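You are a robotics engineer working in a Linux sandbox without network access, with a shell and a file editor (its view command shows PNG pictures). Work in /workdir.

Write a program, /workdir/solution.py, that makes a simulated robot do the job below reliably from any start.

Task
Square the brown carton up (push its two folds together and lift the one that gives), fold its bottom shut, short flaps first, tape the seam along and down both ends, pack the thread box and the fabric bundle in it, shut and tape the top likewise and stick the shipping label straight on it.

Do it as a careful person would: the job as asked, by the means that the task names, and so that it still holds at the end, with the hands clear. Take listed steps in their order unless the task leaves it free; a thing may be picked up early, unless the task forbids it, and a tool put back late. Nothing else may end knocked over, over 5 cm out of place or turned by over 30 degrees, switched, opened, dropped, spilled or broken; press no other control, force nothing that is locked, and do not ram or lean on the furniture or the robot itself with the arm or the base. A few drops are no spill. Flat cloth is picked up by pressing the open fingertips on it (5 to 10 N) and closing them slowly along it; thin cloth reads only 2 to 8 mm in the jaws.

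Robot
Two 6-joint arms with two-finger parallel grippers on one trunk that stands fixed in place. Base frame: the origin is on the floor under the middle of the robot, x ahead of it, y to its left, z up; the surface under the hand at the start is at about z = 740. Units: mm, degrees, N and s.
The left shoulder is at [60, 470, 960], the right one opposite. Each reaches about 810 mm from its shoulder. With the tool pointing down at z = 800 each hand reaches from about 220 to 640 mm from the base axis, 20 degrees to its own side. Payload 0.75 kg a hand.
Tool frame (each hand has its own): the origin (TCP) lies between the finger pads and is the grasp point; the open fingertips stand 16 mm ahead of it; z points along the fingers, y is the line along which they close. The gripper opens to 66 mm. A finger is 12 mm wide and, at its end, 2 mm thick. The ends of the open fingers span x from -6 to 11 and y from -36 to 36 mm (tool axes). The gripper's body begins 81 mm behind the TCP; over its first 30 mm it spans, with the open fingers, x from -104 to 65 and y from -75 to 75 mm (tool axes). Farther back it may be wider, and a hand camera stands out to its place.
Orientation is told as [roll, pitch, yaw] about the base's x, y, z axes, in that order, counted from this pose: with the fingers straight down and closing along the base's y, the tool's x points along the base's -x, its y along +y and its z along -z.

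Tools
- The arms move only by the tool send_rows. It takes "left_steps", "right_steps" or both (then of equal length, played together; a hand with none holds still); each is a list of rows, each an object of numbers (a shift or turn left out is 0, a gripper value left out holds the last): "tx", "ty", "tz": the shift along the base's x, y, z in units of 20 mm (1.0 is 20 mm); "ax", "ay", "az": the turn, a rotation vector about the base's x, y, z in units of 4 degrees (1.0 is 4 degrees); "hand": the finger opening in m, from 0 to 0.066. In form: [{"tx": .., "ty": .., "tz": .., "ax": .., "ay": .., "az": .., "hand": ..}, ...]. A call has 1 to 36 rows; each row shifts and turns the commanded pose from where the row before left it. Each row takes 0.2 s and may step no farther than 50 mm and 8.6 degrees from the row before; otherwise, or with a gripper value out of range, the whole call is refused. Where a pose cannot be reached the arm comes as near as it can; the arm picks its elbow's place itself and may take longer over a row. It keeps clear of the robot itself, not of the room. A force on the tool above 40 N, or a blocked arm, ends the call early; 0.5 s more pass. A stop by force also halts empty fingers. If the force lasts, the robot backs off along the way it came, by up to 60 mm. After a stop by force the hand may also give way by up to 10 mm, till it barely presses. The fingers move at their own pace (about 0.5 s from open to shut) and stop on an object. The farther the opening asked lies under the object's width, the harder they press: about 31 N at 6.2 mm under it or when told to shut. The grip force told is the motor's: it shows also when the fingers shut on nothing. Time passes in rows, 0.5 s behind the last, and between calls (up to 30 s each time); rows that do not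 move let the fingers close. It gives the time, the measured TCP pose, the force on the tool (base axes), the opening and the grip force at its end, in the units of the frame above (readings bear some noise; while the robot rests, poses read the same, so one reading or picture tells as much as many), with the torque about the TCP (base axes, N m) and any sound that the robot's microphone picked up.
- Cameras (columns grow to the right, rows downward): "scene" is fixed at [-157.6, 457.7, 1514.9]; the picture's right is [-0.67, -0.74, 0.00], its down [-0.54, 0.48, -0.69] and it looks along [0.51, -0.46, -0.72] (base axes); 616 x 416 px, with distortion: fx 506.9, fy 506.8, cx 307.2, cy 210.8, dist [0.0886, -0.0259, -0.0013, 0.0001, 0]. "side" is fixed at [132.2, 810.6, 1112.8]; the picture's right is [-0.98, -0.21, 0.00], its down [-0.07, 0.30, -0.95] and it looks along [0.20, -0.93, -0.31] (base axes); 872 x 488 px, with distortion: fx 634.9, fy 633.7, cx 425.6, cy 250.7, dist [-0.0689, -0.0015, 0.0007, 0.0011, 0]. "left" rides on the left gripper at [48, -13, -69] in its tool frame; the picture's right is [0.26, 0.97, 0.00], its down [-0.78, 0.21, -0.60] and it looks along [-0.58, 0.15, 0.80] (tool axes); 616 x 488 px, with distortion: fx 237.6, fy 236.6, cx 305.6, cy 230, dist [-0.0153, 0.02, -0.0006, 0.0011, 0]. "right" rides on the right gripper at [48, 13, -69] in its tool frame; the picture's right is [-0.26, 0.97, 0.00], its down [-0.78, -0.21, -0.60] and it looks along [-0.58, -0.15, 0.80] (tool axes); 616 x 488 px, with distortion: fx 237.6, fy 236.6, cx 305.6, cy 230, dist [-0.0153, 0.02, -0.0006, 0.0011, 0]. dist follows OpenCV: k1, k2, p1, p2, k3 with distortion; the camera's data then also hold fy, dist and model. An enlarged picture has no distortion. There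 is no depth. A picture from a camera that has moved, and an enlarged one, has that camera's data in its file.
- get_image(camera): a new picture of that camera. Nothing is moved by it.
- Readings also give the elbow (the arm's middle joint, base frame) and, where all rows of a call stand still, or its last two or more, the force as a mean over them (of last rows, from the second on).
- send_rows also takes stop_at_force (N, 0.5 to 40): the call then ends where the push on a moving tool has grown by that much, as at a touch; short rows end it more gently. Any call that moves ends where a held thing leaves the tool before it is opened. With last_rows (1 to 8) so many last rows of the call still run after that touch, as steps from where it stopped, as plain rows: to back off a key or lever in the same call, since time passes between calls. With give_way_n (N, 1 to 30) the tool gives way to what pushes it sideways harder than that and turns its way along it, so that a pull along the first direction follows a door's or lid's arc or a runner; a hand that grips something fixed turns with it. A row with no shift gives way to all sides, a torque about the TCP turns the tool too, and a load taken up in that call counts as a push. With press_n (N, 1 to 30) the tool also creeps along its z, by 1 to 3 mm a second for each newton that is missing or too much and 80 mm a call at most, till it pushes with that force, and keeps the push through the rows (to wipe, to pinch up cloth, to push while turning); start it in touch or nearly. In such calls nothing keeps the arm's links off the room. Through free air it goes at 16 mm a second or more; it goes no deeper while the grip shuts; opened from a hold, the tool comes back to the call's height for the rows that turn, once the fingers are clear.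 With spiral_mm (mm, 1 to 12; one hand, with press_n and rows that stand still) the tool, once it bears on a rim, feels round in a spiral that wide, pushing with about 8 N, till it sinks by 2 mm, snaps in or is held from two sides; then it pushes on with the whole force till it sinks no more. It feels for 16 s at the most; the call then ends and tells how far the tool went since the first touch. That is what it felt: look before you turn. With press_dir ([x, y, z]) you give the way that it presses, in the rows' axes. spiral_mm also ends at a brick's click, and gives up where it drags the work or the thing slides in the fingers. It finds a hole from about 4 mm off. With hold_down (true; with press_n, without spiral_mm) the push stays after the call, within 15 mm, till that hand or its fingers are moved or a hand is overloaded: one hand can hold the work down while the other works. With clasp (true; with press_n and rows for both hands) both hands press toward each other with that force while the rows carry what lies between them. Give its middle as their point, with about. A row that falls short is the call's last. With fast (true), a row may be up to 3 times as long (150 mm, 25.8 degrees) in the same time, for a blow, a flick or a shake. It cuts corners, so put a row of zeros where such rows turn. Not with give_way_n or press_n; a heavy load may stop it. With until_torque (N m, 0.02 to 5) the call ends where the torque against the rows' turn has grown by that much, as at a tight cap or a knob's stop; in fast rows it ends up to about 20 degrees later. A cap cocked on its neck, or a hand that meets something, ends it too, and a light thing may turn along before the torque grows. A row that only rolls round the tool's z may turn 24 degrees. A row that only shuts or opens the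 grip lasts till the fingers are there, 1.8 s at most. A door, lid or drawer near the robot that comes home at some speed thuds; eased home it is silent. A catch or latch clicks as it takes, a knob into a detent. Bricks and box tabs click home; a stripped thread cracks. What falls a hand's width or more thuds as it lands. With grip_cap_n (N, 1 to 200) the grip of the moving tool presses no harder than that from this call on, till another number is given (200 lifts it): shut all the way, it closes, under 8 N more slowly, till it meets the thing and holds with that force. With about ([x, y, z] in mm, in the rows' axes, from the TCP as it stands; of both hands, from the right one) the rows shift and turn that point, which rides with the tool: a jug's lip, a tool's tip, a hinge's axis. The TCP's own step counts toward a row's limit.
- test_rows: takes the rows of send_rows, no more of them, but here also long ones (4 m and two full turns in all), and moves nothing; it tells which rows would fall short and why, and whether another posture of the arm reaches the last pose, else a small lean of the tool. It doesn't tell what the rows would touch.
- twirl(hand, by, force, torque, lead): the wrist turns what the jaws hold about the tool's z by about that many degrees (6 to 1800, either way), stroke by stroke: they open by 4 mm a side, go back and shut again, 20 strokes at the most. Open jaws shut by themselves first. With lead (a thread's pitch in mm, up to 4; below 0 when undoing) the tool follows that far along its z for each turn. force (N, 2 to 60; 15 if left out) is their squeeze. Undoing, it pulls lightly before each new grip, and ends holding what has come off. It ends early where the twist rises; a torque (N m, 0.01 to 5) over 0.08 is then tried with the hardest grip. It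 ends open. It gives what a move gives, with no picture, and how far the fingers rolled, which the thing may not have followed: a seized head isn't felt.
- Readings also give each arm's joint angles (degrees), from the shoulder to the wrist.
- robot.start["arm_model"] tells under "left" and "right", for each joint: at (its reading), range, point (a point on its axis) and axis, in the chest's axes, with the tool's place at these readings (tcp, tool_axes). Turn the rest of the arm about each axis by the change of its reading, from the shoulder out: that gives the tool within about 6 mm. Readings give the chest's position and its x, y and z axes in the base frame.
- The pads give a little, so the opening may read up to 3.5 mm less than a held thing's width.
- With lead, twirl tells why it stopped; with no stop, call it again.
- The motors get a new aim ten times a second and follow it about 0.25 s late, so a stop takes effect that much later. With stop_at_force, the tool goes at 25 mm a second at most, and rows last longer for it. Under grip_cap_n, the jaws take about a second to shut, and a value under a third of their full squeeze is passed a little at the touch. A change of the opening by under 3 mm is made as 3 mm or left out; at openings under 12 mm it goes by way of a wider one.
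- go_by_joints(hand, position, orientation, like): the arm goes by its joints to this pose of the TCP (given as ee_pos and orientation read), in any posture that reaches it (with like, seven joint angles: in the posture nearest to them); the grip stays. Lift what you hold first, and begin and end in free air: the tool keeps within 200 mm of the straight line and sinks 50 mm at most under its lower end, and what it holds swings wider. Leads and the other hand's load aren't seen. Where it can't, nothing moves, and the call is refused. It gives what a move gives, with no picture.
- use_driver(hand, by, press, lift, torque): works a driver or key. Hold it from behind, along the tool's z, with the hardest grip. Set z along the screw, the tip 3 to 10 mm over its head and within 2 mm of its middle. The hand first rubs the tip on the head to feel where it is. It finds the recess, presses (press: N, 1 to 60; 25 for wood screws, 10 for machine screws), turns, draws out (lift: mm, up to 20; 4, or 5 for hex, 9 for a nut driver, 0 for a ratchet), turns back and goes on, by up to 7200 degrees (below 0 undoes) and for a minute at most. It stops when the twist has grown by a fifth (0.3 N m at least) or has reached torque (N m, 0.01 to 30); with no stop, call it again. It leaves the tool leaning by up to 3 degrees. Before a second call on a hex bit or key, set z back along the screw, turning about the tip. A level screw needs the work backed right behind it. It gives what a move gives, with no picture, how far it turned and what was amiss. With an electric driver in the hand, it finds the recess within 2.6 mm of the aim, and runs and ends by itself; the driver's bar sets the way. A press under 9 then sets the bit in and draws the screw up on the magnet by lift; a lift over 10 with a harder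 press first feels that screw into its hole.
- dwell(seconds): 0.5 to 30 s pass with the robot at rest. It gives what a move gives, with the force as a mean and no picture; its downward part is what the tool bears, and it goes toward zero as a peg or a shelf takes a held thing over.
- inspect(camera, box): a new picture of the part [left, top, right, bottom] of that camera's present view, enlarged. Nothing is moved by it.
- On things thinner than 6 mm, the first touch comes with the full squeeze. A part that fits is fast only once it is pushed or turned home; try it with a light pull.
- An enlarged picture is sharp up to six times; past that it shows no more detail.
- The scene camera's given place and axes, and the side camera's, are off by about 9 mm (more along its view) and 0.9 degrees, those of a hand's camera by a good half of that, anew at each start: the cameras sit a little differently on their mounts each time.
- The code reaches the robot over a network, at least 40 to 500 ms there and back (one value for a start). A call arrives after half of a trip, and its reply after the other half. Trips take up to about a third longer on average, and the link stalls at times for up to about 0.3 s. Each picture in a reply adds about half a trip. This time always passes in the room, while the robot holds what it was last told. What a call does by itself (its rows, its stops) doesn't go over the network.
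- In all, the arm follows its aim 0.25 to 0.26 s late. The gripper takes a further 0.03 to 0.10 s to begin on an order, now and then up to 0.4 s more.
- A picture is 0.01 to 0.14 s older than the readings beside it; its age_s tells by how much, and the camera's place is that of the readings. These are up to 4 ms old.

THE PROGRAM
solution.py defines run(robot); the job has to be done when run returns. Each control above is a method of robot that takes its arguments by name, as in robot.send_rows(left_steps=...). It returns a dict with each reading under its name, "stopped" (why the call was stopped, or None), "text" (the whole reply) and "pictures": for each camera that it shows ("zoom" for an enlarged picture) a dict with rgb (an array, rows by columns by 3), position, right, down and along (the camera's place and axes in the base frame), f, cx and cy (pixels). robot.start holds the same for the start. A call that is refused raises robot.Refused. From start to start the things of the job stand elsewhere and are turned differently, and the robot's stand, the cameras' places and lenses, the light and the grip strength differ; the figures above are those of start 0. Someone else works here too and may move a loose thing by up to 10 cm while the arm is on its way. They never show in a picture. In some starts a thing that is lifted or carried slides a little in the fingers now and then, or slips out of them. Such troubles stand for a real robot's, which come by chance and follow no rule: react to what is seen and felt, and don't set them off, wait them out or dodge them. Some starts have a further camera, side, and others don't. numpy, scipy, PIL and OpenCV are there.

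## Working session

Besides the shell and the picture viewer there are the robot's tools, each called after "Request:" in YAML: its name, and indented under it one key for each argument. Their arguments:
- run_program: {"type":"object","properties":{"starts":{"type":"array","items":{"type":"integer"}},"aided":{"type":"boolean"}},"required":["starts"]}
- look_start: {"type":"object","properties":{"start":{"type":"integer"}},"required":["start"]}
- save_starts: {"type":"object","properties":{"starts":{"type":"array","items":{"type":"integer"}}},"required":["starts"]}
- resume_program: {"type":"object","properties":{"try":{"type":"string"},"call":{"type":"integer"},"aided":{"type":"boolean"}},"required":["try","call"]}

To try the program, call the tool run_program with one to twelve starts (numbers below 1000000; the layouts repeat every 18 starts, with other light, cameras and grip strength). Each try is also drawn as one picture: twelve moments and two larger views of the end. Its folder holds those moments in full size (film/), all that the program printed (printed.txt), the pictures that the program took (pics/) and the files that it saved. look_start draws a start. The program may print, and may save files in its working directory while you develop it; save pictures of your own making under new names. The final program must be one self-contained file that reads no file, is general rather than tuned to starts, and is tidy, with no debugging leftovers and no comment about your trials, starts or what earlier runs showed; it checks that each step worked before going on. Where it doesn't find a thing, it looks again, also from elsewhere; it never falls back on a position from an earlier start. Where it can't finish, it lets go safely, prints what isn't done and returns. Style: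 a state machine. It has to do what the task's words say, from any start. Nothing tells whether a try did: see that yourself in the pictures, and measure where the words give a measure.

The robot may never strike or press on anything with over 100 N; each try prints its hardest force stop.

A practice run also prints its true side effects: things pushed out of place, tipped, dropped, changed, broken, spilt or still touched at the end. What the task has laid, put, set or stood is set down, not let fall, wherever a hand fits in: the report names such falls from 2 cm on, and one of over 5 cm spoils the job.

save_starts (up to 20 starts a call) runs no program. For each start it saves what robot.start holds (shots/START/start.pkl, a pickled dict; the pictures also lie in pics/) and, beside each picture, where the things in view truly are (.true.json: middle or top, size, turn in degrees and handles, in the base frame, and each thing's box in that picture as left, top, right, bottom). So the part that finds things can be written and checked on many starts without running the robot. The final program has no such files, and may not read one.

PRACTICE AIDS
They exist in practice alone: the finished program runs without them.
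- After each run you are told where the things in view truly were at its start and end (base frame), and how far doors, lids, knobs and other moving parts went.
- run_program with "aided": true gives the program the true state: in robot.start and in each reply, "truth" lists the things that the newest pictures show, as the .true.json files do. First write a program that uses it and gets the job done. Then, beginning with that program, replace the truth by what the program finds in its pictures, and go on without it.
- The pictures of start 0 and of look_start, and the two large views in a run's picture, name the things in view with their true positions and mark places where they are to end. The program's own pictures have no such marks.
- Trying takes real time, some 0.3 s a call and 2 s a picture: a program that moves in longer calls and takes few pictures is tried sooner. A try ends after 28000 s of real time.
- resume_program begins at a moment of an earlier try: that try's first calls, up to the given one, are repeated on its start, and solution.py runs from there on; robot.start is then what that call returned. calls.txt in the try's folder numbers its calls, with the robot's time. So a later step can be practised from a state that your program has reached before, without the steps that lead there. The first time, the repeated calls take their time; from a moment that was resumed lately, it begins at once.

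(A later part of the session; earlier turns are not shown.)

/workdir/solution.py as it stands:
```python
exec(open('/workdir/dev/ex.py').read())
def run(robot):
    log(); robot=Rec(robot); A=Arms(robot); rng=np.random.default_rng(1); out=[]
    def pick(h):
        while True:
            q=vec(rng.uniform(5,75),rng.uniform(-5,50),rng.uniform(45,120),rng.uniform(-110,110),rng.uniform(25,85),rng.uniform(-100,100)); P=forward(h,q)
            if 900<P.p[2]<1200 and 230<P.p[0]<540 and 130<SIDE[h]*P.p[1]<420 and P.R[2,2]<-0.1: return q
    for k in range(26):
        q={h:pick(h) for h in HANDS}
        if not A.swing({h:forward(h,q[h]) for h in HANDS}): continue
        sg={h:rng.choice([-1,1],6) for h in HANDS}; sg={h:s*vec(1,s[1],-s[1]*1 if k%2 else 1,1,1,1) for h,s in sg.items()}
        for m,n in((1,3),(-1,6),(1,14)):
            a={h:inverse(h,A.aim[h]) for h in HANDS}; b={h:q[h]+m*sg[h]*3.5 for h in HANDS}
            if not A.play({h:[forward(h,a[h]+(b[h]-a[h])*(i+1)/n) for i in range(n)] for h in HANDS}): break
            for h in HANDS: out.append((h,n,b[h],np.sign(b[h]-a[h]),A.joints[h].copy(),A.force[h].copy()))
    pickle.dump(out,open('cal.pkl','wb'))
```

```bash
cd /workdir; cat src/b_arms.py; echo ------; cat dev/ex.py; echo ------; cat dev/xl.py; echo -----; cat dev/hand.py
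```

```text
# ---------------------------------------------------------------- arms

TIP = 16.0        # fingertips ahead of the TCP
WIDE = 66.0       # widest opening
FOREARM, WRIST = 300.0, 199.7
UPPER_ARM = vec(60, 0, 300)
LINK_TO_TOOL = np.array([[0, 0, 1.0], [0, 1, 0], [-1, 0, 0]])
JOINT_RANGE = np.array([[-175, 175], [-104, 70], [2, 178], [-175, 175], [-105, 126], [-175, 175.0]])


class Trouble(Exception):
    """A step did not come out as it should."""


def shoulder(hand):
    return vec(60, 470 * SIDE[hand], 960)


def links(hand, q):
    """Axes of the upper arm, the forearm and the hand at the joint angles q."""
    s = -SIDE[hand]
    upper = rz(s * q[0]) @ ry(q[1])
    fore = upper @ ry(q[2] - 90)
    return upper, fore, fore @ rx(s * q[3]) @ ry(q[4]) @ rx(s * q[5])


def forward(hand, q):
    """Tool pose at the joint angles q."""
    upper, fore, link = links(hand, q)
    p = shoulder(hand) + upper @ UPPER_ARM + fore[:, 0] * FOREARM + link[:, 0] * WRIST
    return Pose(p, link @ LINK_TO_TOOL)


def inverse(hand, pose):
    """Joint angles for a tool pose (elbow up, wrist bent forward), or None out of reach."""
    s = -SIDE[hand]
    link = pose.R @ LINK_TO_TOOL.T
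    wrist = pose.p - WRIST * link[:, 0] - shoulder(hand)
    out, span, upper = np.hypot(*wrist[:2]), np.linalg.norm(wrist), np.linalg.norm(UPPER_ARM)
    bend = (upper ** 2 + span ** 2 - FOREARM ** 2) / (2 * upper * span)
    if abs(bend) > 1:
        return None
    rise = np.degrees(np.arctan2(wrist[2], out) + np.arccos(bend))
    lean = 90 - rise - np.degrees(np.arctan2(UPPER_ARM[0], UPPER_ARM[2]))
    pitch = -heading((out - upper * cos(rise), wrist[2] - upper * sin(rise)))
    m = (rz(heading(wrist)) @ ry(pitch)).T @ link
    return vec(s * heading(wrist), lean, pitch - lean + 90, s * heading((-m[2, 0], m[1, 0])),
               np.degrees(np.arccos(np.clip(m[0, 0], -1, 1))), s * heading((m[0, 2], m[0, 1])))


def ease(hand, pose):
    """Degrees to spare at the tightest joint, a stretched arm and a straight wrist included."""
    q = inverse(hand, pose)
    if q is None:
        return -90.0
    return float(min((q - JOINT_RANGE[:, 0]).min(), (JOINT_RANGE[:, 1] - q).min(), q[4] - 8, q[2] - 18))


def slack(hand, q, trend):
    """By how much the soft joints must be told beyond q: their sag, and their friction along the trend."""
    upper, fore, link = links(hand, np.r_[0, q[1:]])
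    load = (upper @ UPPER_ARM)[0] / 300 + 0.55 * fore[0, 0] + 0.15 * link[0, 0]
    sag = vec(0, -1.32 * load, -0.3 * fore[0, 0], 0, 0, 0)
    return sag + 0.9 * trend * vec(0.17, 0.42 + 0.67 * abs(load), 0.42, 0.24, 0.28, 0.17)


def tool(point, R, at=(0, 0, TIP)):
    """The tool pose with axes R that has its own point `at` (the fingertips' middle) at `point`."""
    return Pose(np.asarray(point, float) - R @ np.asarray(at, float), R)


def leaning(toward, angle, camera):
    """Tool axes, fingers down, with the wrist leaning toward one side and the camera on another."""
    return axes(-unit(toward) * sin(angle) - EZ * cos(angle), x=camera)


class Drive:
    """Turns the poses wanted of one hand into the poses that it has to be told."""

    def __init__(self, hand, pose):
        self.hand = hand
        self.restart(pose)

    def restart(self, pose):
        self.told, self.bias, self.give = pose, Pose(), Pose()
        self.q, self.trend = inverse(self.hand, pose), np.zeros(6)

    def follow(self, pose):
        q = inverse(self.hand, pose)
        if q is not None:
            change = wrap(q - (q if self.q is None else self.q))
            moved = np.abs(change) > 0.2
            self.trend = np.where(moved, np.sign(change), self.trend)
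            self.q = q - np.where(moved, 0, change)
            self.give = pose.inv() @ forward(self.hand, q + slack(self.hand, q, self.trend))
        led = pose @ self.give
        return Pose(led.p + self.bias.p, led.R @ self.bias.R)

    def learn(self, pose):
        """The hand, free of touch, has come to this pose for what it was told."""
        self.q, self.bias = None, Pose()
        plain = self.follow(pose)
        self.bias = Pose(self.told.p - plain.p, plain.R.T @ self.told.R)


class Arms:
    """Moves both arms; keeps the newest readings (at) and the poses last wanted (aim)."""

    def __init__(self, robot):
        self.robot = robot
        self.at, self.force, self.opening, self.joints = {}, {}, {}, {}
        self.sounds = []
        self.read(robot.start)
        self.aim = dict(self.at)
        self.drives = {h: Drive(h, self.at[h]) for h in HANDS}
        for h, drive in self.drives.items():
            drive.told = drive.follow(self.at[h])

    def read(self, reply):
        self.reply = reply
        self.sounds += str(reply.get("heard") or "").replace(",", " ").split()
        for hand in HANDS:
            angles = Rotation.from_euler("xyz", reply[hand + "_orientation"], degrees=True)
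            self.at[hand] = Pose(reply[hand + "_ee_pos"], angles.as_matrix() @ DOWN)
            self.force[hand] = vec(*reply[hand + "_ft_force"])
            self.opening[hand] = reply[hand + "_grip_width"]
            self.joints[hand] = np.delete(reply[hand + "_joint angles"], 2)

    def tip(self, hand):
        return self.at[hand]((0, 0, TIP))

    def lead(self, hand):
        """How far the wanted place lies from the one that is read."""
        return self.aim[hand].p - self.at[hand].p

    def play(self, paths, grips=None, **options):
        """Runs a row or more for each pose of the paths. Returns whether all rows ran."""
        grips = grips or {}
        rows = {h: [] for h in paths}
        for poses in zip(*paths.values()):
            legs = {h: (self.drives[h].told, self.drives[h].follow(p)) for h, p in zip(paths, poses)}
            parts = 1 + int(max(max(d / 49, a / 8.4) for d, a in (a.gap(b) for a, b in legs.values())))
            for h, (before, after) in legs.items():
                step = np.r_[(after.p - before.p) / 20, turn_of(after.R @ before.R.T) / 4] / parts
                row = dict(zip(("tx", "ty", "tz", "ax", "ay", "az"), step.tolist()))
                if h in grips:
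                    row["hand"] = float(np.clip(grips[h], 0, WIDE)) / 1000
                rows[h] += [row] * parts
                self.drives[h].told = after
        self.aim.update({h: path[-1] for h, path in paths.items()})
        for first in range(0, len(next(iter(rows.values()))), 36):
            self.read(self.robot.send_rows(**{h + "_steps": r[first:first + 36] for h, r in rows.items()}, **options))
            if self.reply["stopped"] or any("out of reach" in key for key in self.reply):
                self.aim = dict(self.at)
                for h in HANDS:
                    self.drives[h].restart(self.at[h])
                return False
        return True

    def move(self, goals, step=25.0, spin=6.0, rows=1, grips=None, **options):
        """Takes the hands together, on straight lines, through their poses (one or a list each)."""
        goals = {h: g if isinstance(g, list) else [g] for h, g in goals.items()}
        paths = {h: [self.aim[h]] for h in goals}
        for leg in zip(*goals.values()):
            gaps = [paths[h][-1].gap(g) for h, g in zip(goals, leg)]
            count = int(np.ceil(max([rows] + [max(d / step, a / spin) for d, a in gaps])))
            for h, goal in zip(goals, leg):
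                start = paths[h][-1]
                paths[h] += [start.toward(goal, (i + 1) / count) for i in range(count)]
        return self.play({h: p[1:] for h, p in paths.items()}, grips, **options)

    def shift(self, shifts, **options):
        return self.move({h: self.aim[h].shifted(v) for h, v in shifts.items()}, **options)

    def grip(self, grips, rows=4, **options):
        return self.move({h: self.aim[h] for h in grips}, rows=rows, grips=grips, **options)

    def swing(self, goals, grips=None):
        """Takes the hands through free air with their joints turning evenly."""
        ends = {h: (inverse(h, self.aim[h]), inverse(h, g)) for h, g in goals.items()}
        if any(a is None or b is None for a, b in ends.values()):
            return self.move(goals, grips=grips)
        count = 1
        for h, (a, b) in ends.items():
            probe = [forward(h, a + (b - a) * i / 12) for i in range(13)]
            gaps = np.array([p.gap(q) for p, q in zip(probe, probe[1:])]).max(0) * 12
            count = max(count, int(np.ceil(max(gaps[0] / 38, gaps[1] / 7.5))))
        return self.play({h: [forward(h, a + (b - a) * (i + 1) / count) for i in range(count)]
                          for h, (a, b) in ends.items()}, grips)

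    def settle(self, hands, within=3.0):
        """In free air: learns what is left of the joints' give and corrects for it."""
        goals = {h: self.aim[h] for h in hands}
        for _ in range(2):
            off = {h: g for h, g in goals.items() if max(g.gap(self.at[h]) * vec(1, 2.5)) > within}
            for h in off:
                self.drives[h].learn(self.at[h])
                self.aim[h] = self.at[h]
            if not off or not self.move(off, rows=2, step=12):
                return
------
"""experiment helpers on top of src/"""
import sys,glob,os,pickle,time
sys.path.insert(0,'/workdir/dev')
for f in sorted(glob.glob('/workdir/src/*.py')): exec(compile(open(f).read(),f,'exec'))
import xl
from xl import Rec,log,zoom,brief
np.set_printoptions(precision=1,suppress=True,linewidth=170)
def I(v): return ' '.join(str(int(round(x))) for x in np.ravel(v))
def show(A,tag='',hands=HANDS):
    t=f"{tag}#{getattr(A.robot,'_n','')}"
    for h in hands: t+=f" | {h[0]} tip {I(A.tip(h))} lead {I(A.lead(h))} F {I(A.force[h])} g{A.opening[h]:.0f}"
    print(t)
def truth(A,tag='',cams=('side',),extra=()):
    T={}
    for c in cams:
        for t in A.robot.get_image(camera=c).get('truth',[]): T[t['name']]=t
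    brief({'truth':list(T.values())},'   T '+tag)
    for n,t in T.items():
        if any(e in n for e in extra): print('     ',{k:v for k,v in t.items() if k not in('box','shut_open','moves')})
    return T
def startno(): return int(os.getcwd().split('start')[-1])
def wall(T):
    for n in('left wall','right wall'):
        if 'brown carton '+n in T: return T['brown carton '+n]['now']
    return 180-T['brown carton back wall']['now']
def lean(h,t,x): return axes((0,-SIDE[h]*sin(t),-cos(t)),x=x)
def tube(T):
    """carton pose from truth: x along long side (left wall +), y front->back, z to the top flaps; skew"""
    g=lambda n: vec(*T['brown carton'+n]['centre']) if 'brown carton'+n in T else None
    f,b,l,r=g(''),g(' back wall'),g(' left wall'),g(' right wall')
    c=(f+b)/2 if f is not None and b is not None else (l+r)/2
    y=unit(b-f) if f is not None and b is not None else None
    x=unit(l-r) if l is not None and r is not None else unit(l-c) if l is not None else unit(c-r)
    z=unit(np.cross(x,y)); return Pose(c,axes(z,x=x))
def tb(A,tag,cams=('scene','side')):
    T={}
    for c in cams:
        for t in A.robot.get_image(camera=c).get('truth',[]): T[t['name']]=t
    s=' '.join(''.join(w[0] for w in n.replace('back','k').split()[2:])+f"={t['now']:.0f}" for n,t in sorted(T.items()) if n.startswith('brown carton') and 'now' in t and (abs(t['now'])>1.5))
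    try: B=tube(T); print('   T',tag,'c',I(B.p),'x',I(100*B.R[:,0]),'z',I(100*B.R[:,2]),s); T['B']=B
    except Exception as e: print('   T',tag,s,'nopose')
    return T
GUNUP=np.array([[0,0,-1],[1,0,0],[0,-1,0.]]).T
ROLLER=vec(141.5,-50.5,0)
def gunpose(A,T,tag=''):
    """gun pose from truth (centre, handle point) and the closing axis; returns it and the tool's pose in it"""
    t=T.get('red tape gun')
    if t is None: print('     no gun'); return None,None
    c=vec(*t['centre']); d=c-vec(*t['handles'][0]); y=A.at['right'].R[:,1]
    z=unit(np.cross(d,y)); R=axes(z,x=d)@rz(-heading((88,17))); G=Pose(c,R); H=G.inv()@A.at['right']
    print('     gun',tag,'roller',I(G(ROLLER)),'x',I(100*R[:,0]),'z',I(100*R[:,2]),'tilt',t['tilt'],'tcp in gun',I(H.p),'alpha',I(heading((-H.R[2,2],H.R[0,2]))),'twist',I(np.degrees(np.arcsin(H.R[0,1]))))
    return G,H
_play=Arms.play; _init=Arms.__init__
def _rec_play(s,*a,**k):
    r=_play(s,*a,**k); tp=lambda p:(p.p,p.R)
    with open('/workdir/dev/aims2.pkl','ab') as f: f.write(pickle.dumps((s.reply['t'],{h:s.at[h].p for h in HANDS},{h:(tp(s.aim[h]),tp(d.told),tp(d.bias),tp(d.give),d.q,d.trend) for h,d in s.drives.items()})))
    return r
def _rec_init(s,robot):
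    _init(s,robot); t=robot.start['t']; best=None
    if t>1 and os.path.exists('/workdir/dev/aims2.pkl'):
        f=open('/workdir/dev/aims2.pkl','rb')
        while True:
            try: e=pickle.load(f)
            except Exception: break
            d=max(np.linalg.norm(e[1][h]-s.at[h].p) for h in HANDS); sc=abs(e[0]-t)+d
            if abs(e[0]-t)<12 and d<6 and (best is None or sc<=best[0]): best=(sc,e)
        if best:
            for h,d in s.drives.items():
                v=best[1][2][h]; s.aim[h],d.told,d.bias,d.give=[Pose(*x) for x in v[:4]]; d.q,d.trend=v[4:]
        print('aim restored',best and round(best[0],1))
Arms.play=_rec_play; Arms.__init__=_rec_init
------
"""exploration helpers (dev only)"""
import numpy as np, cv2, json
from scipy.spatial.transform import Rotation as Rot
np.set_printoptions(precision=1,suppress=True,linewidth=160)
R0=np.diag([-1.,1,-1])
def rpy2R(o): return Rot.from_euler('xyz',o,degrees=True).as_matrix()@R0
def R2rpy(R): return Rot.from_matrix(R@R0).as_euler('xyz',degrees=True)
def rv(v): return Rot.from_rotvec(np.radians(np.array(v,float))).as_matrix()
def unit(v): v=np.array(v,float); return v/np.linalg.norm(v)
def frame(z,y=None,x=None):
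    z=unit(z)
    if y is not None:
        y=np.array(y,float); y=unit(y-z*(y@z)); x=np.cross(y,z)
    else:
        x=np.array(x,float); x=unit(x-z*(x@z)); y=np.cross(z,x)
    return np.c_[x,y,z]
class X:
    def __init__(s,robot,cmd=None):
        s.r=robot; s.last=robot.start
        s.cmd={h:[np.array(s.last[h+'_ee_pos'],float),rpy2R(s.last[h+'_orientation'])] for h in('left','right')}
        if cmd: s.cmd=cmd
    def pose(s,h): return np.array(s.last[h+'_ee_pos'],float),rpy2R(s.last[h+'_orientation'])
    def show(s,tag=''):
        o=s.last
        for h in('left','right'):
            print(tag,h[0],'t',o.get('t'),'p',o[h+'_ee_pos'],'cmd',s.cmd[h][0],'o',o[h+'_orientation'],R2rpy(s.cmd[h][1]),'F',o[h+'_ft_force'],'g',o[h+'_grip_width'],o[h+'_grasp_force'],o['stopped'] or '')
    def rows(s,h,p,R,n,hand=None):
        p0,Ra=s.cmd[h]
        p=p0 if p is None else np.array(p,float); R=Ra if R is None else R
        d=(p-p0)/n/20; w=np.degrees(Rot.from_matrix(R@Ra.T).as_rotvec())/n/4
        row=dict(tx=d[0],ty=d[1],tz=d[2],ax=w[0],ay=w[1],az=w[2])
        row={k:float(v) for k,v in row.items()}
        if hand is not None: row['hand']=hand/1000
        s.cmd[h]=[p,R]
        return [dict(row) for _ in range(n)]
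    def need(s,h,p,R,step,turn):
        p0,Ra=s.cmd[h]
        a=0 if p is None else np.linalg.norm(np.array(p)-p0)/step
        b=0 if R is None else np.degrees(Rot.from_matrix(R@Ra.T).magnitude())/turn
        return max(1,int(np.ceil(max(a,b))))
    def move(s,left=None,right=None,step=30,turn=6,n=None,quiet=False,**kw):
        t={h:(tuple(v)+(None,None))[:3] for h,v in(('left',left),('right',right)) if v is not None}
        n=n or max(s.need(h,v[0],v[1],step,turn) for h,v in t.items())
        rows={h:s.rows(h,v[0],v[1],n,v[2]) for h,v in t.items()}
        for i in range(0,n,36):
            s.last=s.r.send_rows(**{h+'_steps':v[i:i+36] for h,v in rows.items()},**kw)
            if s.last['stopped']: break
        if not quiet: s.show()
        return s.last
    def truth(s,cam='scene',names=None):
        o=s.r.get_image(camera=cam)
        for t in o.get('truth',[]):
            if names is None or any(n in t['name'] for n in names):
                print('   T',t['name'].replace('brown carton','C'),{k:v for k,v in t.items() if k in('centre','top','yaw','tilt','now','pivot')})
        return o
def project(pic,P):
    d=np.atleast_2d(np.array(P,float))-pic['position']
    u=d@pic['right']/(d@pic['along']); v=d@pic['down']/(d@pic['along'])
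    if 'dist' in pic:
        k1,k2,p1,p2,k3=pic['dist']; r2=u*u+v*v; g=1+k1*r2+k2*r2*r2+k3*r2**3
        u,v=u*g+2*p1*u*v+p2*(r2+2*u*u), v*g+p1*(r2+2*v*v)+2*p2*u*v
    return np.c_[pic['f']*u+pic['cx'],pic.get('fy',pic['f'])*v+pic['cy']]
def zoom(robot,cam,P,size):
    pic=robot.start['pictures'].get(cam) if cam in('scene','side') else None
    pic=pic or robot.get_image(camera=cam)['pictures'][cam]
    c=project(pic,P)[0]; s=size*pic['f']/((np.array(P)-pic['position'])@pic['along'])
    H,W=pic['rgb'].shape[:2]; sx=s*W/H
    return robot.inspect(camera=cam,box=[int(max(0,c[0]-sx/2)),int(max(0,c[1]-s/2)),int(min(W,c[0]+sx/2)),int(min(H,c[1]+s/2))])
import sys
def log():
    sys.stdout=open('log.txt','w',buffering=1)
def tip2tcp(tip,R): return np.array(tip,float)-16*R[:,2]
def brief(o,tag=''):
    s=tag
    for t in o.get('truth',[]):
        n=t['name']
        if n=='brown carton': s+=f" C{t['centre']} yaw{t['yaw']} tilt{t['tilt']}"
        elif n.startswith('brown carton') and 'now' in t: s+=' '+''.join(w[0] for w in n.split()[2:])+('K' if 'back' in n else '')+f"={t['now']:.0f}"
    print(s)
import pickle
class Rec:
    """wraps the robot, pickles every call"""
    def __init__(s,r):
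        s._r=r; s.start=r.start; s.Refused=r.Refused; s._f=open('calls.pkl','wb'); s._n=0
        s._put('start',{},r.start)
    def _put(s,name,kw,o):
        c={k:v for k,v in o.items() if k!='pictures'}
        c['pictures']={k:{a:b for a,b in p.items() if a!='rgb'} for k,p in o.get('pictures',{}).items()}
        pickle.dump((name,kw,c),s._f); s._f.flush()
    def __getattr__(s,name):
        def f(**kw):
            o=getattr(s._r,name)(**kw); s._n+=1; s._put(name,kw,o)
            w=[str(o.get('stopped'))[:90]]*bool(o.get('stopped'))+[k[:12]+str(v)[:80] for k,v in o.items() if 'out of reach' in k or 'sound' in k or 'heard' in k]
            if w: print('  !!',s._n,w)
            return o
        return f
def load(d):
    out=[]; f=open(d+'/calls.pkl','rb')
    while True:
        try: out.append(pickle.load(f))
        except EOFError: return out
def _show(s,tag=''):
    o=s.last; t=f"{tag}#{getattr(s.r,'_n','')}"
    for h in('left','right'):
        p=np.array(o[h+'_ee_pos'])
        t+=f" {h[0]} {np.round(p).astype(int)} e{np.round(p-s.cmd[h][0]).astype(int)} F{np.round(o[h+'_ft_force']).astype(int)} g{o[h+'_grip_width']:.0f}"
    print(' '.join(t.split()),o['stopped'] or '',[ (k,v) for k,v in o.items() if 'reach' in k or 'sound' in k or 'heard' in k] or '')
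X.show=_show
def _rel(s,left=None,right=None,n=None,step=10,**kw):
    """relative move: (shift, rotvec deg, hand)"""
    t={}
    for h,v in(('left',left),('right',right)):
        if v is None: continue
        v=(tuple(v)+(None,None))[:3]
        t[h]=(s.cmd[h][0]+np.array(v[0] if v[0] is not None else [0,0,0.]), rv(v[1])@s.cmd[h][1] if v[1] is not None else None, v[2])
    return s.move(**t,n=n,step=step,**kw)
X.rel=_rel
def _sync(s,h=None):
    for k in([h] if h else('left','right')): s.cmd[k]=list(s.pose(k))
X.sync=_sync
def loadpic(f):
    p=json.load(open(f[:-4]+'.json'))
    for k in('position','right','down','along','dist'):
        if k in p: p[k]=np.array(p[k],float)
    p['rgb']=cv2.imread(f)[:,:,::-1].copy(); return p
def rectify(pic,o,ex,ey,xr,yr,res=0.4,grid=20):
    xs=np.arange(xr[0],xr[1],res); ys=np.arange(yr[1],yr[0],-res)
    Xg,Yg=np.meshgrid(xs,ys); P=np.array(o)+Xg[...,None]*np.array(ex)+Yg[...,None]*np.array(ey)
    uv=project(pic,P.reshape(-1,3)).reshape(Xg.shape+(2,)).astype(np.float32)
    im=cv2.remap(pic['rgb'][:,:,::-1].copy(),uv[...,0],uv[...,1],cv2.INTER_CUBIC)
    if grid:
        ov=im.copy()
        for v in range(int(np.ceil(xr[0]/grid)*grid),int(xr[1]),grid):
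            c=int((v-xr[0])/res); cv2.line(ov,(c,0),(c,im.shape[0]),(255,255,0),1); cv2.putText(im,str(v),(c+1,10),0,0.35,(0,255,255),1)
        for v in range(int(np.ceil(yr[0]/grid)*grid),int(yr[1]),grid):
            c=int((yr[1]-v)/res); cv2.line(ov,(0,c),(im.shape[1],c),(255,255,0),1); cv2.putText(im,str(v),(1,c-1),0,0.35,(0,255,255),1)
        im=cv2.addWeighted(im,0.75,ov,0.25,0)
    return im
-----
"""rough hand model + offline clearance checks (dev)"""
def hand_boxes(h,w=66):
    s=-SIDE[h]
    P=[block((-28,-75,-106),(25,75,-84)), block((-25,-28,-200),(25,28,-105)), block((-104,-22,-128),(-62,22,-81)), block((-65,-8,-135),(-20,8,-110)),
       block((44,s*13-9,-84),(65,s*13+9,-64)), block((20,-6,-110),(56,6,-80))]
    for k in(1,-1):
        P.append(np.array([(x,k*(w/2+y),z) for x,y,z in[(-4,0,16),(4,0,16),(-4,2,16),(4,2,16),(-14,0,-45),(18,0,-45),(-14,28,-45),(18,28,-45)]]))
        P.append(block((-14,min(k*w/2,k*(w/2+28)),-86),(18,max(k*w/2,k*(w/2+28)),-45)))
    return P
def hand_points(h,w=66,fingers=True):
    out=[]
    for P in hand_boxes(h,w)[:None if fingers else 6]:
        for i in range(8):
            for j in range(i+1,8):
                n=max(2,int(np.linalg.norm(P[i]-P[j])/12)); out.append(np.linspace(P[i],P[j],n))
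    return np.vstack(out)
def box_dist(pts,F,lo,hi):
    q=F.inv()(pts); d=np.maximum(np.array(lo)-q,q-np.array(hi)); return (np.linalg.norm(np.maximum(d,0),axis=1)+np.minimum(d.max(1),0)).min()
def panels(H,a=0,b=0,near=0,far=0):
    """H: long hinge level frame"""
    return {'Awall':(H,(-108,-78.5,-101),(108,-75,0)),'Bwall':(H,(-108,75,-101),(108,78.5,0)),'nwall':(H,(-108.5,-75,-101),(-105,75,-3)),'fwall':(H,(105,-75,-101),(108.5,75,-3)),
     'A':(H@Pose((0,-75,0),rx(-a)),(-102,-3.5,0),(102,0,76)),'B':(H@Pose((0,75,0),rx(b)),(-102,0,0),(102,3.5,76)),
     'n':(H@Pose((-105,0,-4),ry(near)),(-3.5,-72,0),(0,72,77)),'f':(H@Pose((105,0,-4),ry(-far)),(0,-72,0),(3.5,72,77))}
def clear(h,pose,things,w=66,fingers=False,below=12):
    pts=pose(hand_points(h,w,fingers)); return {n:int(d) for n,t in things.items() if (d:=box_dist(pts,*t))<below}
def hands_apart(L,R,wl=66,wr=66):
    from scipy.spatial import cKDTree
    return int(cKDTree(L(hand_points('left',wl))).query(R(hand_points('right',wr)))[0].min())
def qrange(h,poses):
    q=[inverse(h,p) for p in poses]
    if any(a is None for a in q): return 'OUT '+''.join('x' if a is None else '.' for a in q)
    q=np.degrees(np.unwrap(np.radians(np.array(q)),axis=0))
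    return f'sh<{q[:,1].max():.0f} el>{q[:,2].min():.0f} q4 {q[:,3].min():.0f}..{q[:,3].max():.0f} q5 {q[:,4].min():.0f}..{q[:,4].max():.0f} q6 {q[:,5].min():.0f}..{q[:,5].max():.0f}'
```

```bash
cd /workdir; for r in 023 025 026 028; do echo "=== $r"; cat runs/${r}_start0/solution.py; done
```

```text
=== 023
exec(open('/workdir/dev/ex.py').read())
def lean(h,t,x): return axes((0,-SIDE[h]*sin(t),-cos(t)),x=x)
def down(A,g,grips):
    A.swing({h:p.shifted((0,0,50)) for h,p in g.items()},grips=grips)
    g={h:p.shifted((0,0,-45)) for h,p in g.items()}; A.move(g,step=14); A.settle(g)
    A.shift({h:(0,0,-17+g[h].p[2]-A.at[h].p[2]) for h in g},step=5)
def run(robot):
    log(); robot=Rec(robot); A=Arms(robot)
    T=truth(A); LOW=(2.5,-33,TIP)
    c=T['brown carton']['centre']; X=c[0]; yL=c[1]+107; yR=c[1]-257
    down(A,{'left':tool((X,yL+18,800),lean('left',18,-EY)),'right':tool((X,yR-18,800),lean('right',3,EY))},{'left':56,'right':56})
    A.shift({'left':(0,-26,4),'right':(0,12,5)},step=5); show(A,'in')
    A.shift({'right':(0,0,0)},rows=6,press_n=14,press_dir=[0,1,0],hold_down=True)
    for f,dz in[(14,30),(18,0),(18,12)]: A.shift({'right':(0,0,dz)},rows=7,press_n=f,press_dir=[0,1,0],hold_down=True)
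    show(A,'snap'); T=truth(A); A.aim['right']=A.aim['right'].shifted((0,22,0))
    yB=T['brown carton']['centre'][1]-105
    def R(t): return vec(X,yB-150*cos(t),743.5+150*sin(t))
    t0=wall(T)
    if t0<6: return
    off=vec(0,-6,6)
    A.move({'right':[Pose(R(t)+off+(0,0,8),A.aim['right'].R) for t in np.arange(t0+15,71,5)]},step=14); show(A,'70'); T=truth(A)
    A.move({'right':[Pose(R(t)+off+(0,-12,0),A.aim['right'].R) for t in np.arange(60,14,-5)]},step=20); A.shift({'right':(0,-10,60)}); show(A); T=truth(A,'rest')
    A.aim['right'].p[:2]=A.at['right'].p[:2]
    for tmax in(110,125,140):
        c=T['brown carton']['centre']; X=c[0]; yL=c[1]+107; yB=c[1]-105; t0=wall(T)
        if t0>85 or t0<12: break
        if tmax>110:
            down(A,{'left':tool((X,yL+14,800),lean('left',20,-EY))},{'left':56}); A.shift({'left':(0,-14,4)},step=5)
        def vee(t,tau,s):
            Rt=lean('right',tau,-EX); corner=R(t)+3.5*vec(0,-sin(t),-cos(t))
            return tool(corner+s*(Rt[:,2] if t<90-tau else vec(0,cos(t),-sin(t))),Rt,LOW)
        p=vee(t0,28,12); A.swing({'right':p.shifted((0,-22,50))},grips={'right':66}); A.move({'right':p.shifted((0,-18,-5))},step=15); show(A,'under')
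        A.move({'right':[vee(t,28,12).shifted((0,0,6)) for t in np.linspace(t0,72,8)]},step=14); show(A,'72'); T=truth(A)
        if wall(T)<55: zoom(robot,'scene',(X,-40,830),400); return
        A.move({'right':vee(73,28,34).shifted((0,0,-20))},step=8); show(A,'clamp'); truth(A)
        A.shift({'left':(0,30,30)}); A.shift({'left':(0,60,110)}); truth(A,'left gone')
        ts=np.arange(78,tmax+1,4.); tau=np.interp(ts,[78,130],[28,16])
        A.move({'right':[vee(t,a,68*sin(a)/sin(t)+2).shifted((0,0,-18)) for t,a in zip(ts,tau)]},step=12); show(A,f'to {tmax}'); truth(A)
        zoom(robot,'scene',(X,-40,830),400)
        A.shift({'right':(0,-40,50)},step=10); A.shift({'right':(0,-90,50)},step=20); T=truth(A,'rest')
=== 025
exec(open('/workdir/dev/ex.py').read())
def lean(h,t,x): return axes((0,-SIDE[h]*sin(t),-cos(t)),x=x)
def run(robot):
    log(); robot=Rec(robot); A=Arms(robot)
    T=truth(A); X=345.; yB=T['brown carton']['centre'][1]-105; t0=wall(T)
    A.aim['left']=A.aim['left'].shifted((0,-6,-5))
    A.move({'left':A.aim['left'].turned((-18,0,0),A.aim['left']((6,0,TIP)))},spin=3); show(A,'left 36')
    tau=20; Rt=lean('right',tau,-EX); UP=(2.5,33,TIP)
    def vee(t):
        corner=vec(X,yB-150*cos(t)-3.5*sin(t),743.5+150*sin(t)+3.5)
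        b=66/cos(tau) if t<90-tau else 66*cos(tau)+66*sin(tau)*cos(t)/sin(t)
        return tool(corner+(0,b,0),Rt,UP)
    p=vee(t0); A.swing({'right':p.shifted((0,-22,50))},grips={'right':66}); A.move({'right':p.shifted((0,-20,6))},step=15); show(A,'under')
    A.move({'right':[vee(t).shifted((0,0,4)) for t in np.linspace(t0,60,6)]},step=14); show(A,'60'); T=truth(A)
    if wall(T)<45: zoom(robot,'scene',(X,-40,830),400); return
    A.move({'right':[vee(t).shifted((0,0,-b)) for t,b in[(70,3),(78,10),(85,18)]]},step=8); show(A,'85'); truth(A)
    A.shift({'left':(0,30,25)},step=10); A.shift({'left':(0,70,130)}); T=truth(A,'left gone')
    if wall(T)<60: return
    for ts in[[(95,18),(105,15),(110,12)],[(118,9),(125,6)],[(132,3),(140,0)]]:
        A.move({'right':[vee(t).shifted((0,0,-b)) for t,b in ts]},step=8); show(A,f'to {ts[-1]}',['right']); truth(A)
    zoom(robot,'scene',(X,-40,830),400)
    A.move({'right':[vee(t).shifted((0,-6,12)) for t in (130,120,110,100,90,80)]},step=12); truth(A)
    A.shift({'right':(0,-40,50)},step=20); T=truth(A,'rest')
    A.grip({'right':56},rows=20); truth(A,'later')
=== 026
exec(open('/workdir/dev/ex.py').read())
def clasp(c,yaw,half,beta,az):
    out={}
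    for h in HANDS:
        n=rz(yaw)@vec(0,-SIDE[h],0); d=rz(yaw)@ry(az)@vec(0,0,-1)
        out[h]=tool(c-n*half,axes(cos(beta)*n+sin(beta)*d,x=n),(9,0,TIP))
    return out
def carry(A,c,yaw,half,moves,az=0,beta=45,sq=10):
    g=clasp(c,yaw,half+35,beta,az)
    A.swing({h:p.shifted((0,0,90)) for h,p in g.items()},grips={'left':66,'right':66}); A.move(g); A.settle(g); show(A,'beside')
    n={h:rz(yaw)@vec(0,-SIDE[h],0) for h in HANDS}
    A.shift({h:n[h]*(35+sq) for h in HANDS},step=5); show(A,'clasped')
    B=Pose(c); rel={h:B.inv()@A.aim[h] for h in HANDS}
    print('ease',[[int(ease(h,m@rel[h])) for m in moves] for h in HANDS])
    k=len(moves)//2
    for part in(moves[:k],moves[k:]):
        ok=A.move({h:[m@rel[h] for m in part] for h in HANDS},step=12,spin=4); show(A,'carried'); tb(A,'',('side',))
        if not ok: return False
    A.shift({h:-moves[-1].R@n[h]*45 for h in HANDS},step=6); A.shift({h:(0,0,100) for h in HANDS}); return True
def run(robot):
    log(); robot=Rec(robot); A=Arms(robot)
    T=tb(A,'start'); X=347.; yB=-107
    Rt=lean('right',20,-EX); UP=(2.5,33,TIP)
    def vee(t): return tool(vec(X,yB-150*cos(t)-3.5*sin(t)+66*cos(20)+66*sin(20)*cos(t)/sin(t),747+150*sin(t)),Rt,UP)
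    p=vee(82); A.swing({'right':p.shifted((0,-15,60))}); A.move({'right':p.shifted((0,-12,14))}); A.settle({'right':p.shifted((0,-12,14))})
    A.move({'right':[vee(t).shifted((0,0,-b)) for t,b in[(82,14),(92,16),(105,12),(115,8),(125,6),(135,6),(143,6)]]},step=8); show(A,'143',['right']); T=tb(A,'',('side',))
    A.move({'right':[vee(t).shifted((0,-6,12)) for t in (130,120,110,100,90,80)]},step=12)
    A.shift({'right':(0,-40,50)},step=20); T=tb(A,'rest'); c=T['B'].p
    def m(s):
        a=90*s; p=c+(vec(410,0,0)-c)*s; p[2]=740+126.5*sin(a)+78.5*cos(a)+(12 if 0<s<1 else 0); return Pose(p,ry(a))
    moves=[Pose(c+(0,0,20))]+[m(s) for s in np.arange(1,12)/12]+[m(1).shifted((0,0,12)),m(1).shifted((0,0,-3))]
    if not carry(A,c,0,108.5,moves,az=-45): return
    tb(A,'stood')
=== 028
exec(open('/workdir/dev/ex.py').read())
def run(robot):
    log(); robot=Rec(robot); A=Arms(robot)
    T=tb(A,'start'); c=T['B'].p
    R=axes((cos(30),0,-sin(30)),x=(0,0,-1))
    g={h:Pose(c+(-103,SIDE[h]*106.7,39),R).turned((0,0,-SIDE[h]*12),c+(-46,SIDE[h]*105,0)) for h in HANDS}
    print([ease(h,g[h]) for h in HANDS])
    A.swing({h:p.shifted((-55,0,110)) for h,p in g.items()},grips={'left':50,'right':50})
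    pre={h:p.shifted(-55*R[:,2]-(0,SIDE[h]*6,0)) for h,p in g.items()}; A.move(pre); A.settle(pre); show(A,'before')
    if not A.shift({h:55*R[:,2] for h in HANDS},step=10): return show(A)
    A.settle(g); A.grip({'left':0,'right':0},rows=5); show(A,'pinched'); tb(A,'',('side',))
    B=Pose(c); rel={h:B.inv()@A.aim[h] for h in HANDS}
    def m(s):
        a=90*s; p=c+(vec(340,-15,0)-c)*s; p[2]=740+126.5*sin(a)+78.5*cos(a)+(14 if 0<s<1 else 0); return Pose(p,ry(a))
    moves=[Pose(c+(0,0,20))]+[m(s) for s in np.arange(1,12)/12]+[m(1).shifted((0,0,14)),m(1).shifted((0,0,0))]
    print('ease',[[int(ease(h,m@rel[h])) for m in moves] for h in HANDS])
    for part in(moves[:6],moves[6:-1],moves[-1:]):
        ok=A.move({h:[m@rel[h] for m in part] for h in HANDS},step=14,spin=4); show(A,'carried'); tb(A,'')
        if not ok: return
    A.grip({'left':40,'right':40}); A.shift({h:(0,SIDE[h]*10,45) for h in HANDS}); T=tb(A,'stood'); c=T['B'].p
    if abs(T['B'].R[2,2])<0.98: return
    zh=c[2]+46.5
    def f(h,a,r=58): return tool((c[0],c[1]+SIDE[h]*(105-r*sin(a)+3.5*cos(a)),zh+r*cos(a)+3.5*sin(a)),lean(h,25,(0,-SIDE[h],0)),(6,0,TIP))
    g={h:f(h,0).shifted((0,SIDE[h]*35,0)) for h in HANDS}
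    A.swing({h:p.shifted((0,0,70)) for h,p in g.items()},grips={'left':30,'right':30}); A.move(g); A.settle(g)
    for top in(90,120,140):
        A.move({h:[f(h,a) for a in np.arange(0 if top==90 else 50,top+1,10)] for h in HANDS},step=10); show(A,f'fold {top}'); tb(A,'')
        zoom(robot,'scene',c+(0,0,50),400)
        A.move({h:[f(h,a) for a in np.arange(top,20,-20)] for h in HANDS},step=14); tb(A,'rest')
```

```bash
cd /workdir; for r in 031 032 037 039; do echo "=== $r"; cat runs/${r}_start0/solution.py; done; cat runs/028_start0/log.txt; sed -n 60,80p runs/028_start0/calls.txt | cut -c1-150
```

```text
=== 031
exec(open('/workdir/dev/ex.py').read())
def run(robot):
    log(); robot=Rec(robot); A=Arms(robot)
    A.shift({h:(0,SIDE[h]*10,90) for h in HANDS})
    T=tb(A,'start'); c=T['B'].p
    zh=c[2]+46.5
    def f(h,a,r=60):
        R=lean(h,18,(0,-SIDE[h],0))@rz(55*SIDE[h])
        return tool((c[0],c[1]+SIDE[h]*(105-r*sin(a)+3.5*cos(a)),zh+r*cos(a)+3.5*sin(a)),R,(2,0,TIP))
    print([[int(ease(h,f(h,a))) for a in(0,90,135)] for h in HANDS])
    g={h:f(h,40) for h in HANDS}
    A.swing({h:p.shifted((0,0,60)) for h,p in g.items()},grips={'left':0,'right':0}); A.move(g); A.settle(g)
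    for hold in(0,3,10,30):
        if not A.move({h:[f(h,a).shifted((0,0,-6)) for a in np.arange(50,141,10)] for h in HANDS},step=10): return
        show(A,f'hold {hold}')
        if hold: robot.dwell(seconds=hold)
        tb(A,'',('scene',))
        if hold==0: zoom(robot,'scene',c+(0,0,50),400)
        A.move({h:[f(h,a) for a in np.arange(130,30,-20)] for h in HANDS},step=14); tb(A,'rest',('scene',))
    robot.dwell(seconds=30); tb(A,'later',('scene',))
=== 032
exec(open('/workdir/dev/ex.py').read())
def run(robot):
    log(); robot=Rec(robot); A=Arms(robot)
    A.shift({h:(0,SIDE[h]*30,90) for h in HANDS})
    T=tb(A,'start'); c=T['B'].p; yaw=T['B'].yaw-90
    B=Pose(c,rz(yaw-90))   # frame that is upright at the end: x along the seam, left flap +y
    def pin(h,x,t,out): 
        s=SIDE[h]; return Pose((x,s*76.7,107),axes((sin(t),0,-cos(t)),x=(-1,0,0))).turned((-s*out,0,0),vec(0,s*75,50))
    rel={'left':pin('left',-35,35,10),'right':pin('right',20,0,14)}
    g={h:B@rel[h] for h in HANDS}
    out={h:B.R@vec(0,SIDE[h]*12,0) for h in HANDS}; pre={h:p.shifted(vec(0,0,60)-out[h]) for h,p in g.items()}
    moves=[Pose(c+(vec(420,-30,c[2])-c)*s+(0,0,12),rz((yaw-90)*(1-s))) for s in np.arange(10)/9]; moves.append(moves[-1].shifted((0,0,-16)))
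    print('ease',[[int(ease(h,pre[h]))]+[int(ease(h,m@rel[h])) for m in moves] for h in HANDS])
    if not A.swing(pre,grips={'left':66,'right':66}): return show(A)
    A.settle(pre); show(A,'before')
    if not A.shift({h:(0,0,-60) for h in HANDS},step=10): return show(A)
    A.shift(out)
    A.settle(g); A.grip({'left':0,'right':0},rows=5); show(A,'pinched'); tb(A,'',('side',))
    if min(A.opening.values())<1: return
    rel={h:B.inv()@A.aim[h] for h in HANDS}
    ok=A.move({h:[m@rel[h] for m in moves] for h in HANDS},step=14,spin=4); show(A,'carried')
    if not ok: return
    A.grip({'left':50,'right':50}); A.shift({h:-50*A.at[h].R[:,2] for h in HANDS}); T=tb(A,'stood'); c=T['B'].p
    zh=c[2]+50.5
    def f(h,a,r=58): return tool((c[0],c[1]+SIDE[h]*(75-r*sin(a)+3.5*cos(a)),zh+r*cos(a)+3.5*sin(a)),lean(h,40,(0,-SIDE[h],0)),(6,0,TIP))
    g={h:f(h,0).shifted((0,SIDE[h]*35,0)) for h in HANDS}
    A.swing({h:p.shifted((0,0,60)) for h,p in g.items()},grips={'left':50,'right':50}); A.move(g); A.settle(g)
    for lo,top in((0,20),(20,40),(40,60),(60,90)):
        ok=A.move({h:[f(h,a,58) for a in np.arange(lo,top+1,10)] for h in HANDS},step=6); show(A,f'fold {top}'); T=tb(A,'',('scene',))
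        if not ok or top==90: zoom(robot,'scene',c+(0,0,50),400)
        if not ok: return
=== 037
exec(open('/workdir/dev/ex.py').read())
def run(robot):
    log(); robot=Rec(robot); A=Arms(robot)
    def frame(tag,cams=('scene',)):
        T=tb(A,tag,cams); return T,Pose(T['B'].p+(0,0,50.5),rz(wrap(T['B'].yaw,180)))
    T,B=frame('start',('scene','side')); c=T['B'].p
    A.shift({h:(0,SIDE[h]*20,30) for h in HANDS})
    def gap(z,x=0): return B@tool((x,12,z),lean('right',22,-EY))
    def pb(a,back=0,tau=80): return B@Pose((-88-back,76.75,52),axes((sin(tau),0,-cos(tau)),x=EZ)).turned((a,0,0),(0,75,0))
    u=vec(.63,.77,0); RA=axes(u*sin(20)-EZ*cos(20),x=-u)
    def fa(a,r=55): return B@tool(vec(45,21,0)+(0,-(75-r*sin(a)+3.5*cos(a)),r*cos(a)+3.5*sin(a)),RA)
    print([int(ease('right',fa(a))) for a in(-31,0,45,90)])
    g={'right':gap(95).shifted((0,-25,0)),'left':pb(0,70).shifted((0,0,70))}; A.swing(g,grips={'right':66,'left':66})
    g={'right':gap(35),'left':pb(0,50)}; A.move(g,step=15); A.settle(g); show(A,'above')
    A.shift({'right':(0,0,-60),'left':(50,0,0)},step=6); A.settle({'right':gap(-20),'left':pb(0)},within=5); A.grip({'left':0}); show(A,'down'); tb(A,'',('scene',))
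    p=A.aim['left'].shifted((0,0,-10)); hinge=B((0,75,0))+A.lead('left')+(0,0,-10); ax=B.R[:,0]
    if not A.move({'left':[p.turned(ax*a,hinge) for a in range(0,56,5)]},step=6): return
    show(A,'B 55'); T=tb(A,'',('scene',)); zoom(robot,'scene',c+(0,0,70),350)
    if T['brown carton back bottom flap']['now']<30: return
    A.move({'right':[gap(20).shifted((0,-20,0)),gap(115).shifted((0,-45,0))]}); tb(A,'out',('scene',))
    A.move({'left':[p.turned(ax*a,hinge) for a in range(60,76,5)]},step=6); show(A,'B 75'); T,B=frame('')
    g={'right':fa(-31).shifted((0,-16,0))}; A.move({'right':g['right'].shifted((0,0,60))}); A.move(g,step=15); A.settle(g,within=5); show(A,'at A')
    if not A.move({'right':[fa(a).shifted((0,0,-6)) for a in range(-30,91,10)]},step=8): return
    show(A,'A 90'); tb(A,'',('scene',)); zoom(robot,'scene',c+(0,0,70),350)
    A.grip({'left':14}); A.shift({'left':(-50,0,10)},step=10); A.shift({'right':(0,0,-18)},step=8); show(A,'left out'); T,B=frame('')
    hold=B@tool((-70,0,3.5),axes((sin(50),0,-cos(50)),x=EX),(-4,0,TIP))
    g={'left':hold.shifted((0,0,18))}; A.move({'left':hold.shifted((-50,0,50))},grips={'left':66}); A.move(g,step=10); A.settle(g,within=4); A.shift({'left':(0,0,-36)},step=8)
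    A.shift({'right':(0,-30,60)}); show(A,'held'); tb(A,''); zoom(robot,'scene',c+(0,0,70),350)
=== 039
exec(open('/workdir/dev/ex.py').read())
def run(robot):
    log(); robot=Rec(robot); A=Arms(robot)
    def frame(tag,cams=('scene',)):
        T=tb(A,tag,cams); return T,Pose(T['B'].p+(0,0,54),rz(wrap(T['B'].yaw,180)))
    T,B=frame('start',('scene','side')); gunpose(A,T)
    A.grip({'right':0},grip_cap_n=12); A.shift({'right':(0,0,240)},step=12); show(A,'up',['right']); T,B=frame('',('scene','side')); gunpose(A,T)
    A.grip({'right':0},grip_cap_n=200); robot.get_image(camera='right')
    A.shift({'right':(0,0,60)},step=15)
    HOLD=Pose((-57,-17,3),ry(-35)@DOWN)
    def hand(x,z,psi): return B@Pose((x,0,z),ry(psi)@GUNUP)@Pose(-ROLLER)@HOLD
    A.swing({'right':hand(90,80,-15).shifted((0,-120,0))}); g={'right':hand(90,55,-15)}; A.move(g); A.settle(g); show(A,'above'); T,_=frame('',('scene','side')); G,HOLD=gunpose(A,T)
    g={'right':hand(90,40,-15)}; A.move(g); A.settle(g); T,_=frame('',('scene','side')); gunpose(A,T)
    zoom(robot,'side',B((60,0,30)),260); robot.get_image(camera='right')
    A.shift({'right':(0,0,-55)},step=6); show(A,'down'); T,_=frame('',('scene','side')); gunpose(A,T); zoom(robot,'side',B((60,0,10)),160)
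    A.shift({'right':-60*B.R[:,0]},step=5); show(A,'rolled'); T,_=frame('',('scene','side')); gunpose(A,T); zoom(robot,'side',B((60,0,10)),160); zoom(robot,'scene',B((30,0,30)),300)
    print(list(T))
   T start c 346 -10 818 x -2 100 0 z 100 2 0 kw=93 lw=87 rw=87
[31.501371329465684, 28.884053025871424]
before#6 | l tip 211 101 875 lead -4 -3 -6 F 2 7 2 g50 | r tip 210 -119 875 lead 2 6 -10 F 1 -9 1 g50  
pinched#11 | l tip 258 105 848 lead -2 0 -8 F 2 0 1 g2 | r tip 258 -126 850 lead 2 4 -4 F 2 5 -1 g2  
   T  c 349 -10 820 x 0 100 0 z 100 0 0 kw=91 lbf=-13 lw=89 rbf=-11 rw=89
ease [[32, 45, 41, 40, 42, 46, 52, 58, 50, 43, 36, 28, 21, 24], [32, 42, 38, 38, 41, 46, 52, 57, 50, 42, 35, 28, 22, 24]]
carried#13 | l tip 284 102 961 lead 1 2 3 F -2 -1 -5 g2 | r tip 288 -127 967 lead 4 2 0 F -1 0 -6 g2  
   T  c 340 -15 883 x 0 100 -4 z 78 -3 -63 kw=93 lbf=-11 lw=87 rbf=-12 rw=87
carried#16 | l tip 362 100 975 lead 0 0 -4 F -15 11 -4 g2 | r tip 364 -129 973 lead 3 1 -8 F -15 -10 -7 g2  
   T  c 332 -16 882 x -1 100 -2 z -1 -2 -100 kw=92 lbf=-11 lw=88 rbf=-11 rw=88
carried#19 | l tip 363 100 965 lead -2 0 -8 F 2 -1 4 g2 | r tip 366 -128 965 lead 1 1 -13 F 4 4 5 g2  
   T  c 334 -16 872 x -1 100 -3 z -1 -3 -100 kw=92 lbf=-10 lw=88 rbf=-11 rw=88
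   T stood c 338 -16 866 x -3 100 0 z 0 0 -100 kw=92 lw=88 rw=88
fold 90#29 | l tip 343 38 926 lead -5 -2 -13 F 2 0 9 g30 | r tip 339 -71 930 lead -1 2 -17 F 2 1 8 g30  
   T  c 339 -16 866 x -4 100 0 z 0 0 -100 kw=92 lbf=77 lw=88 rbf=74 rw=88
   T rest c 338 -16 866 x -3 100 0 z 0 0 -100 kw=93 lbf=40 lw=87 rbf=38 rw=87
fold 120#37 | l tip 345 37 911 lead -6 5 -27 F 5 -6 21 g31 | r tip 340 -71 917 lead -2 -4 -33 F 8 6 28 g30  
   T  c 343 -16 866 x -4 100 0 z 0 0 -100 ktf=4 kw=93 fbf=-2 lbf=95 lw=87 rbf=89 rw=87
   T rest c 339 -16 866 x -3 100 0 z 0 0 -100 kw=93 lbf=51 lw=87 rbf=48 rw=87
fold 140#45 | l tip 345 39 899 lead 0 0 0 F -2 0 -6 g30 | r tip 340 -72 920 lead 0 0 0 F -8 -7 0 g30 stopped in row 20 (right hand): the force on the tool passed its limit at 40 N (the readings are from after the stop); the commanded pose is now the measured one 
   T  c 344 -16 866 x -3 100 0 z 0 0 -100 ktf=3 kw=92 lbf=110 lw=88 rbf=86 rw=88
   T rest c 341 -16 866 x -3 100 0 z 0 0 -100 kw=92 lbf=63 lw=88 rbf=53 rw=88
60 82.6 s send_rows
61 82.7 s get_image
62 82.8 s get_image
63 86.3 s send_rows
64 86.4 s get_image
65 86.5 s get_image
66 87.4 s send_rows
67 87.5 s get_image
68 87.6 s get_image
69 90.1 s send_rows
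70 91.1 s send_rows
71 91.2 s get_image
72 91.4 s get_image
73 94.8 s send_rows
74 96.0 s send_rows
75 97.0 s send_rows
76 102.0 s send_rows
77 102.1 s get_image
78 102.2 s get_image
79 102.4 s get_image
80 102.5 s inspect
```

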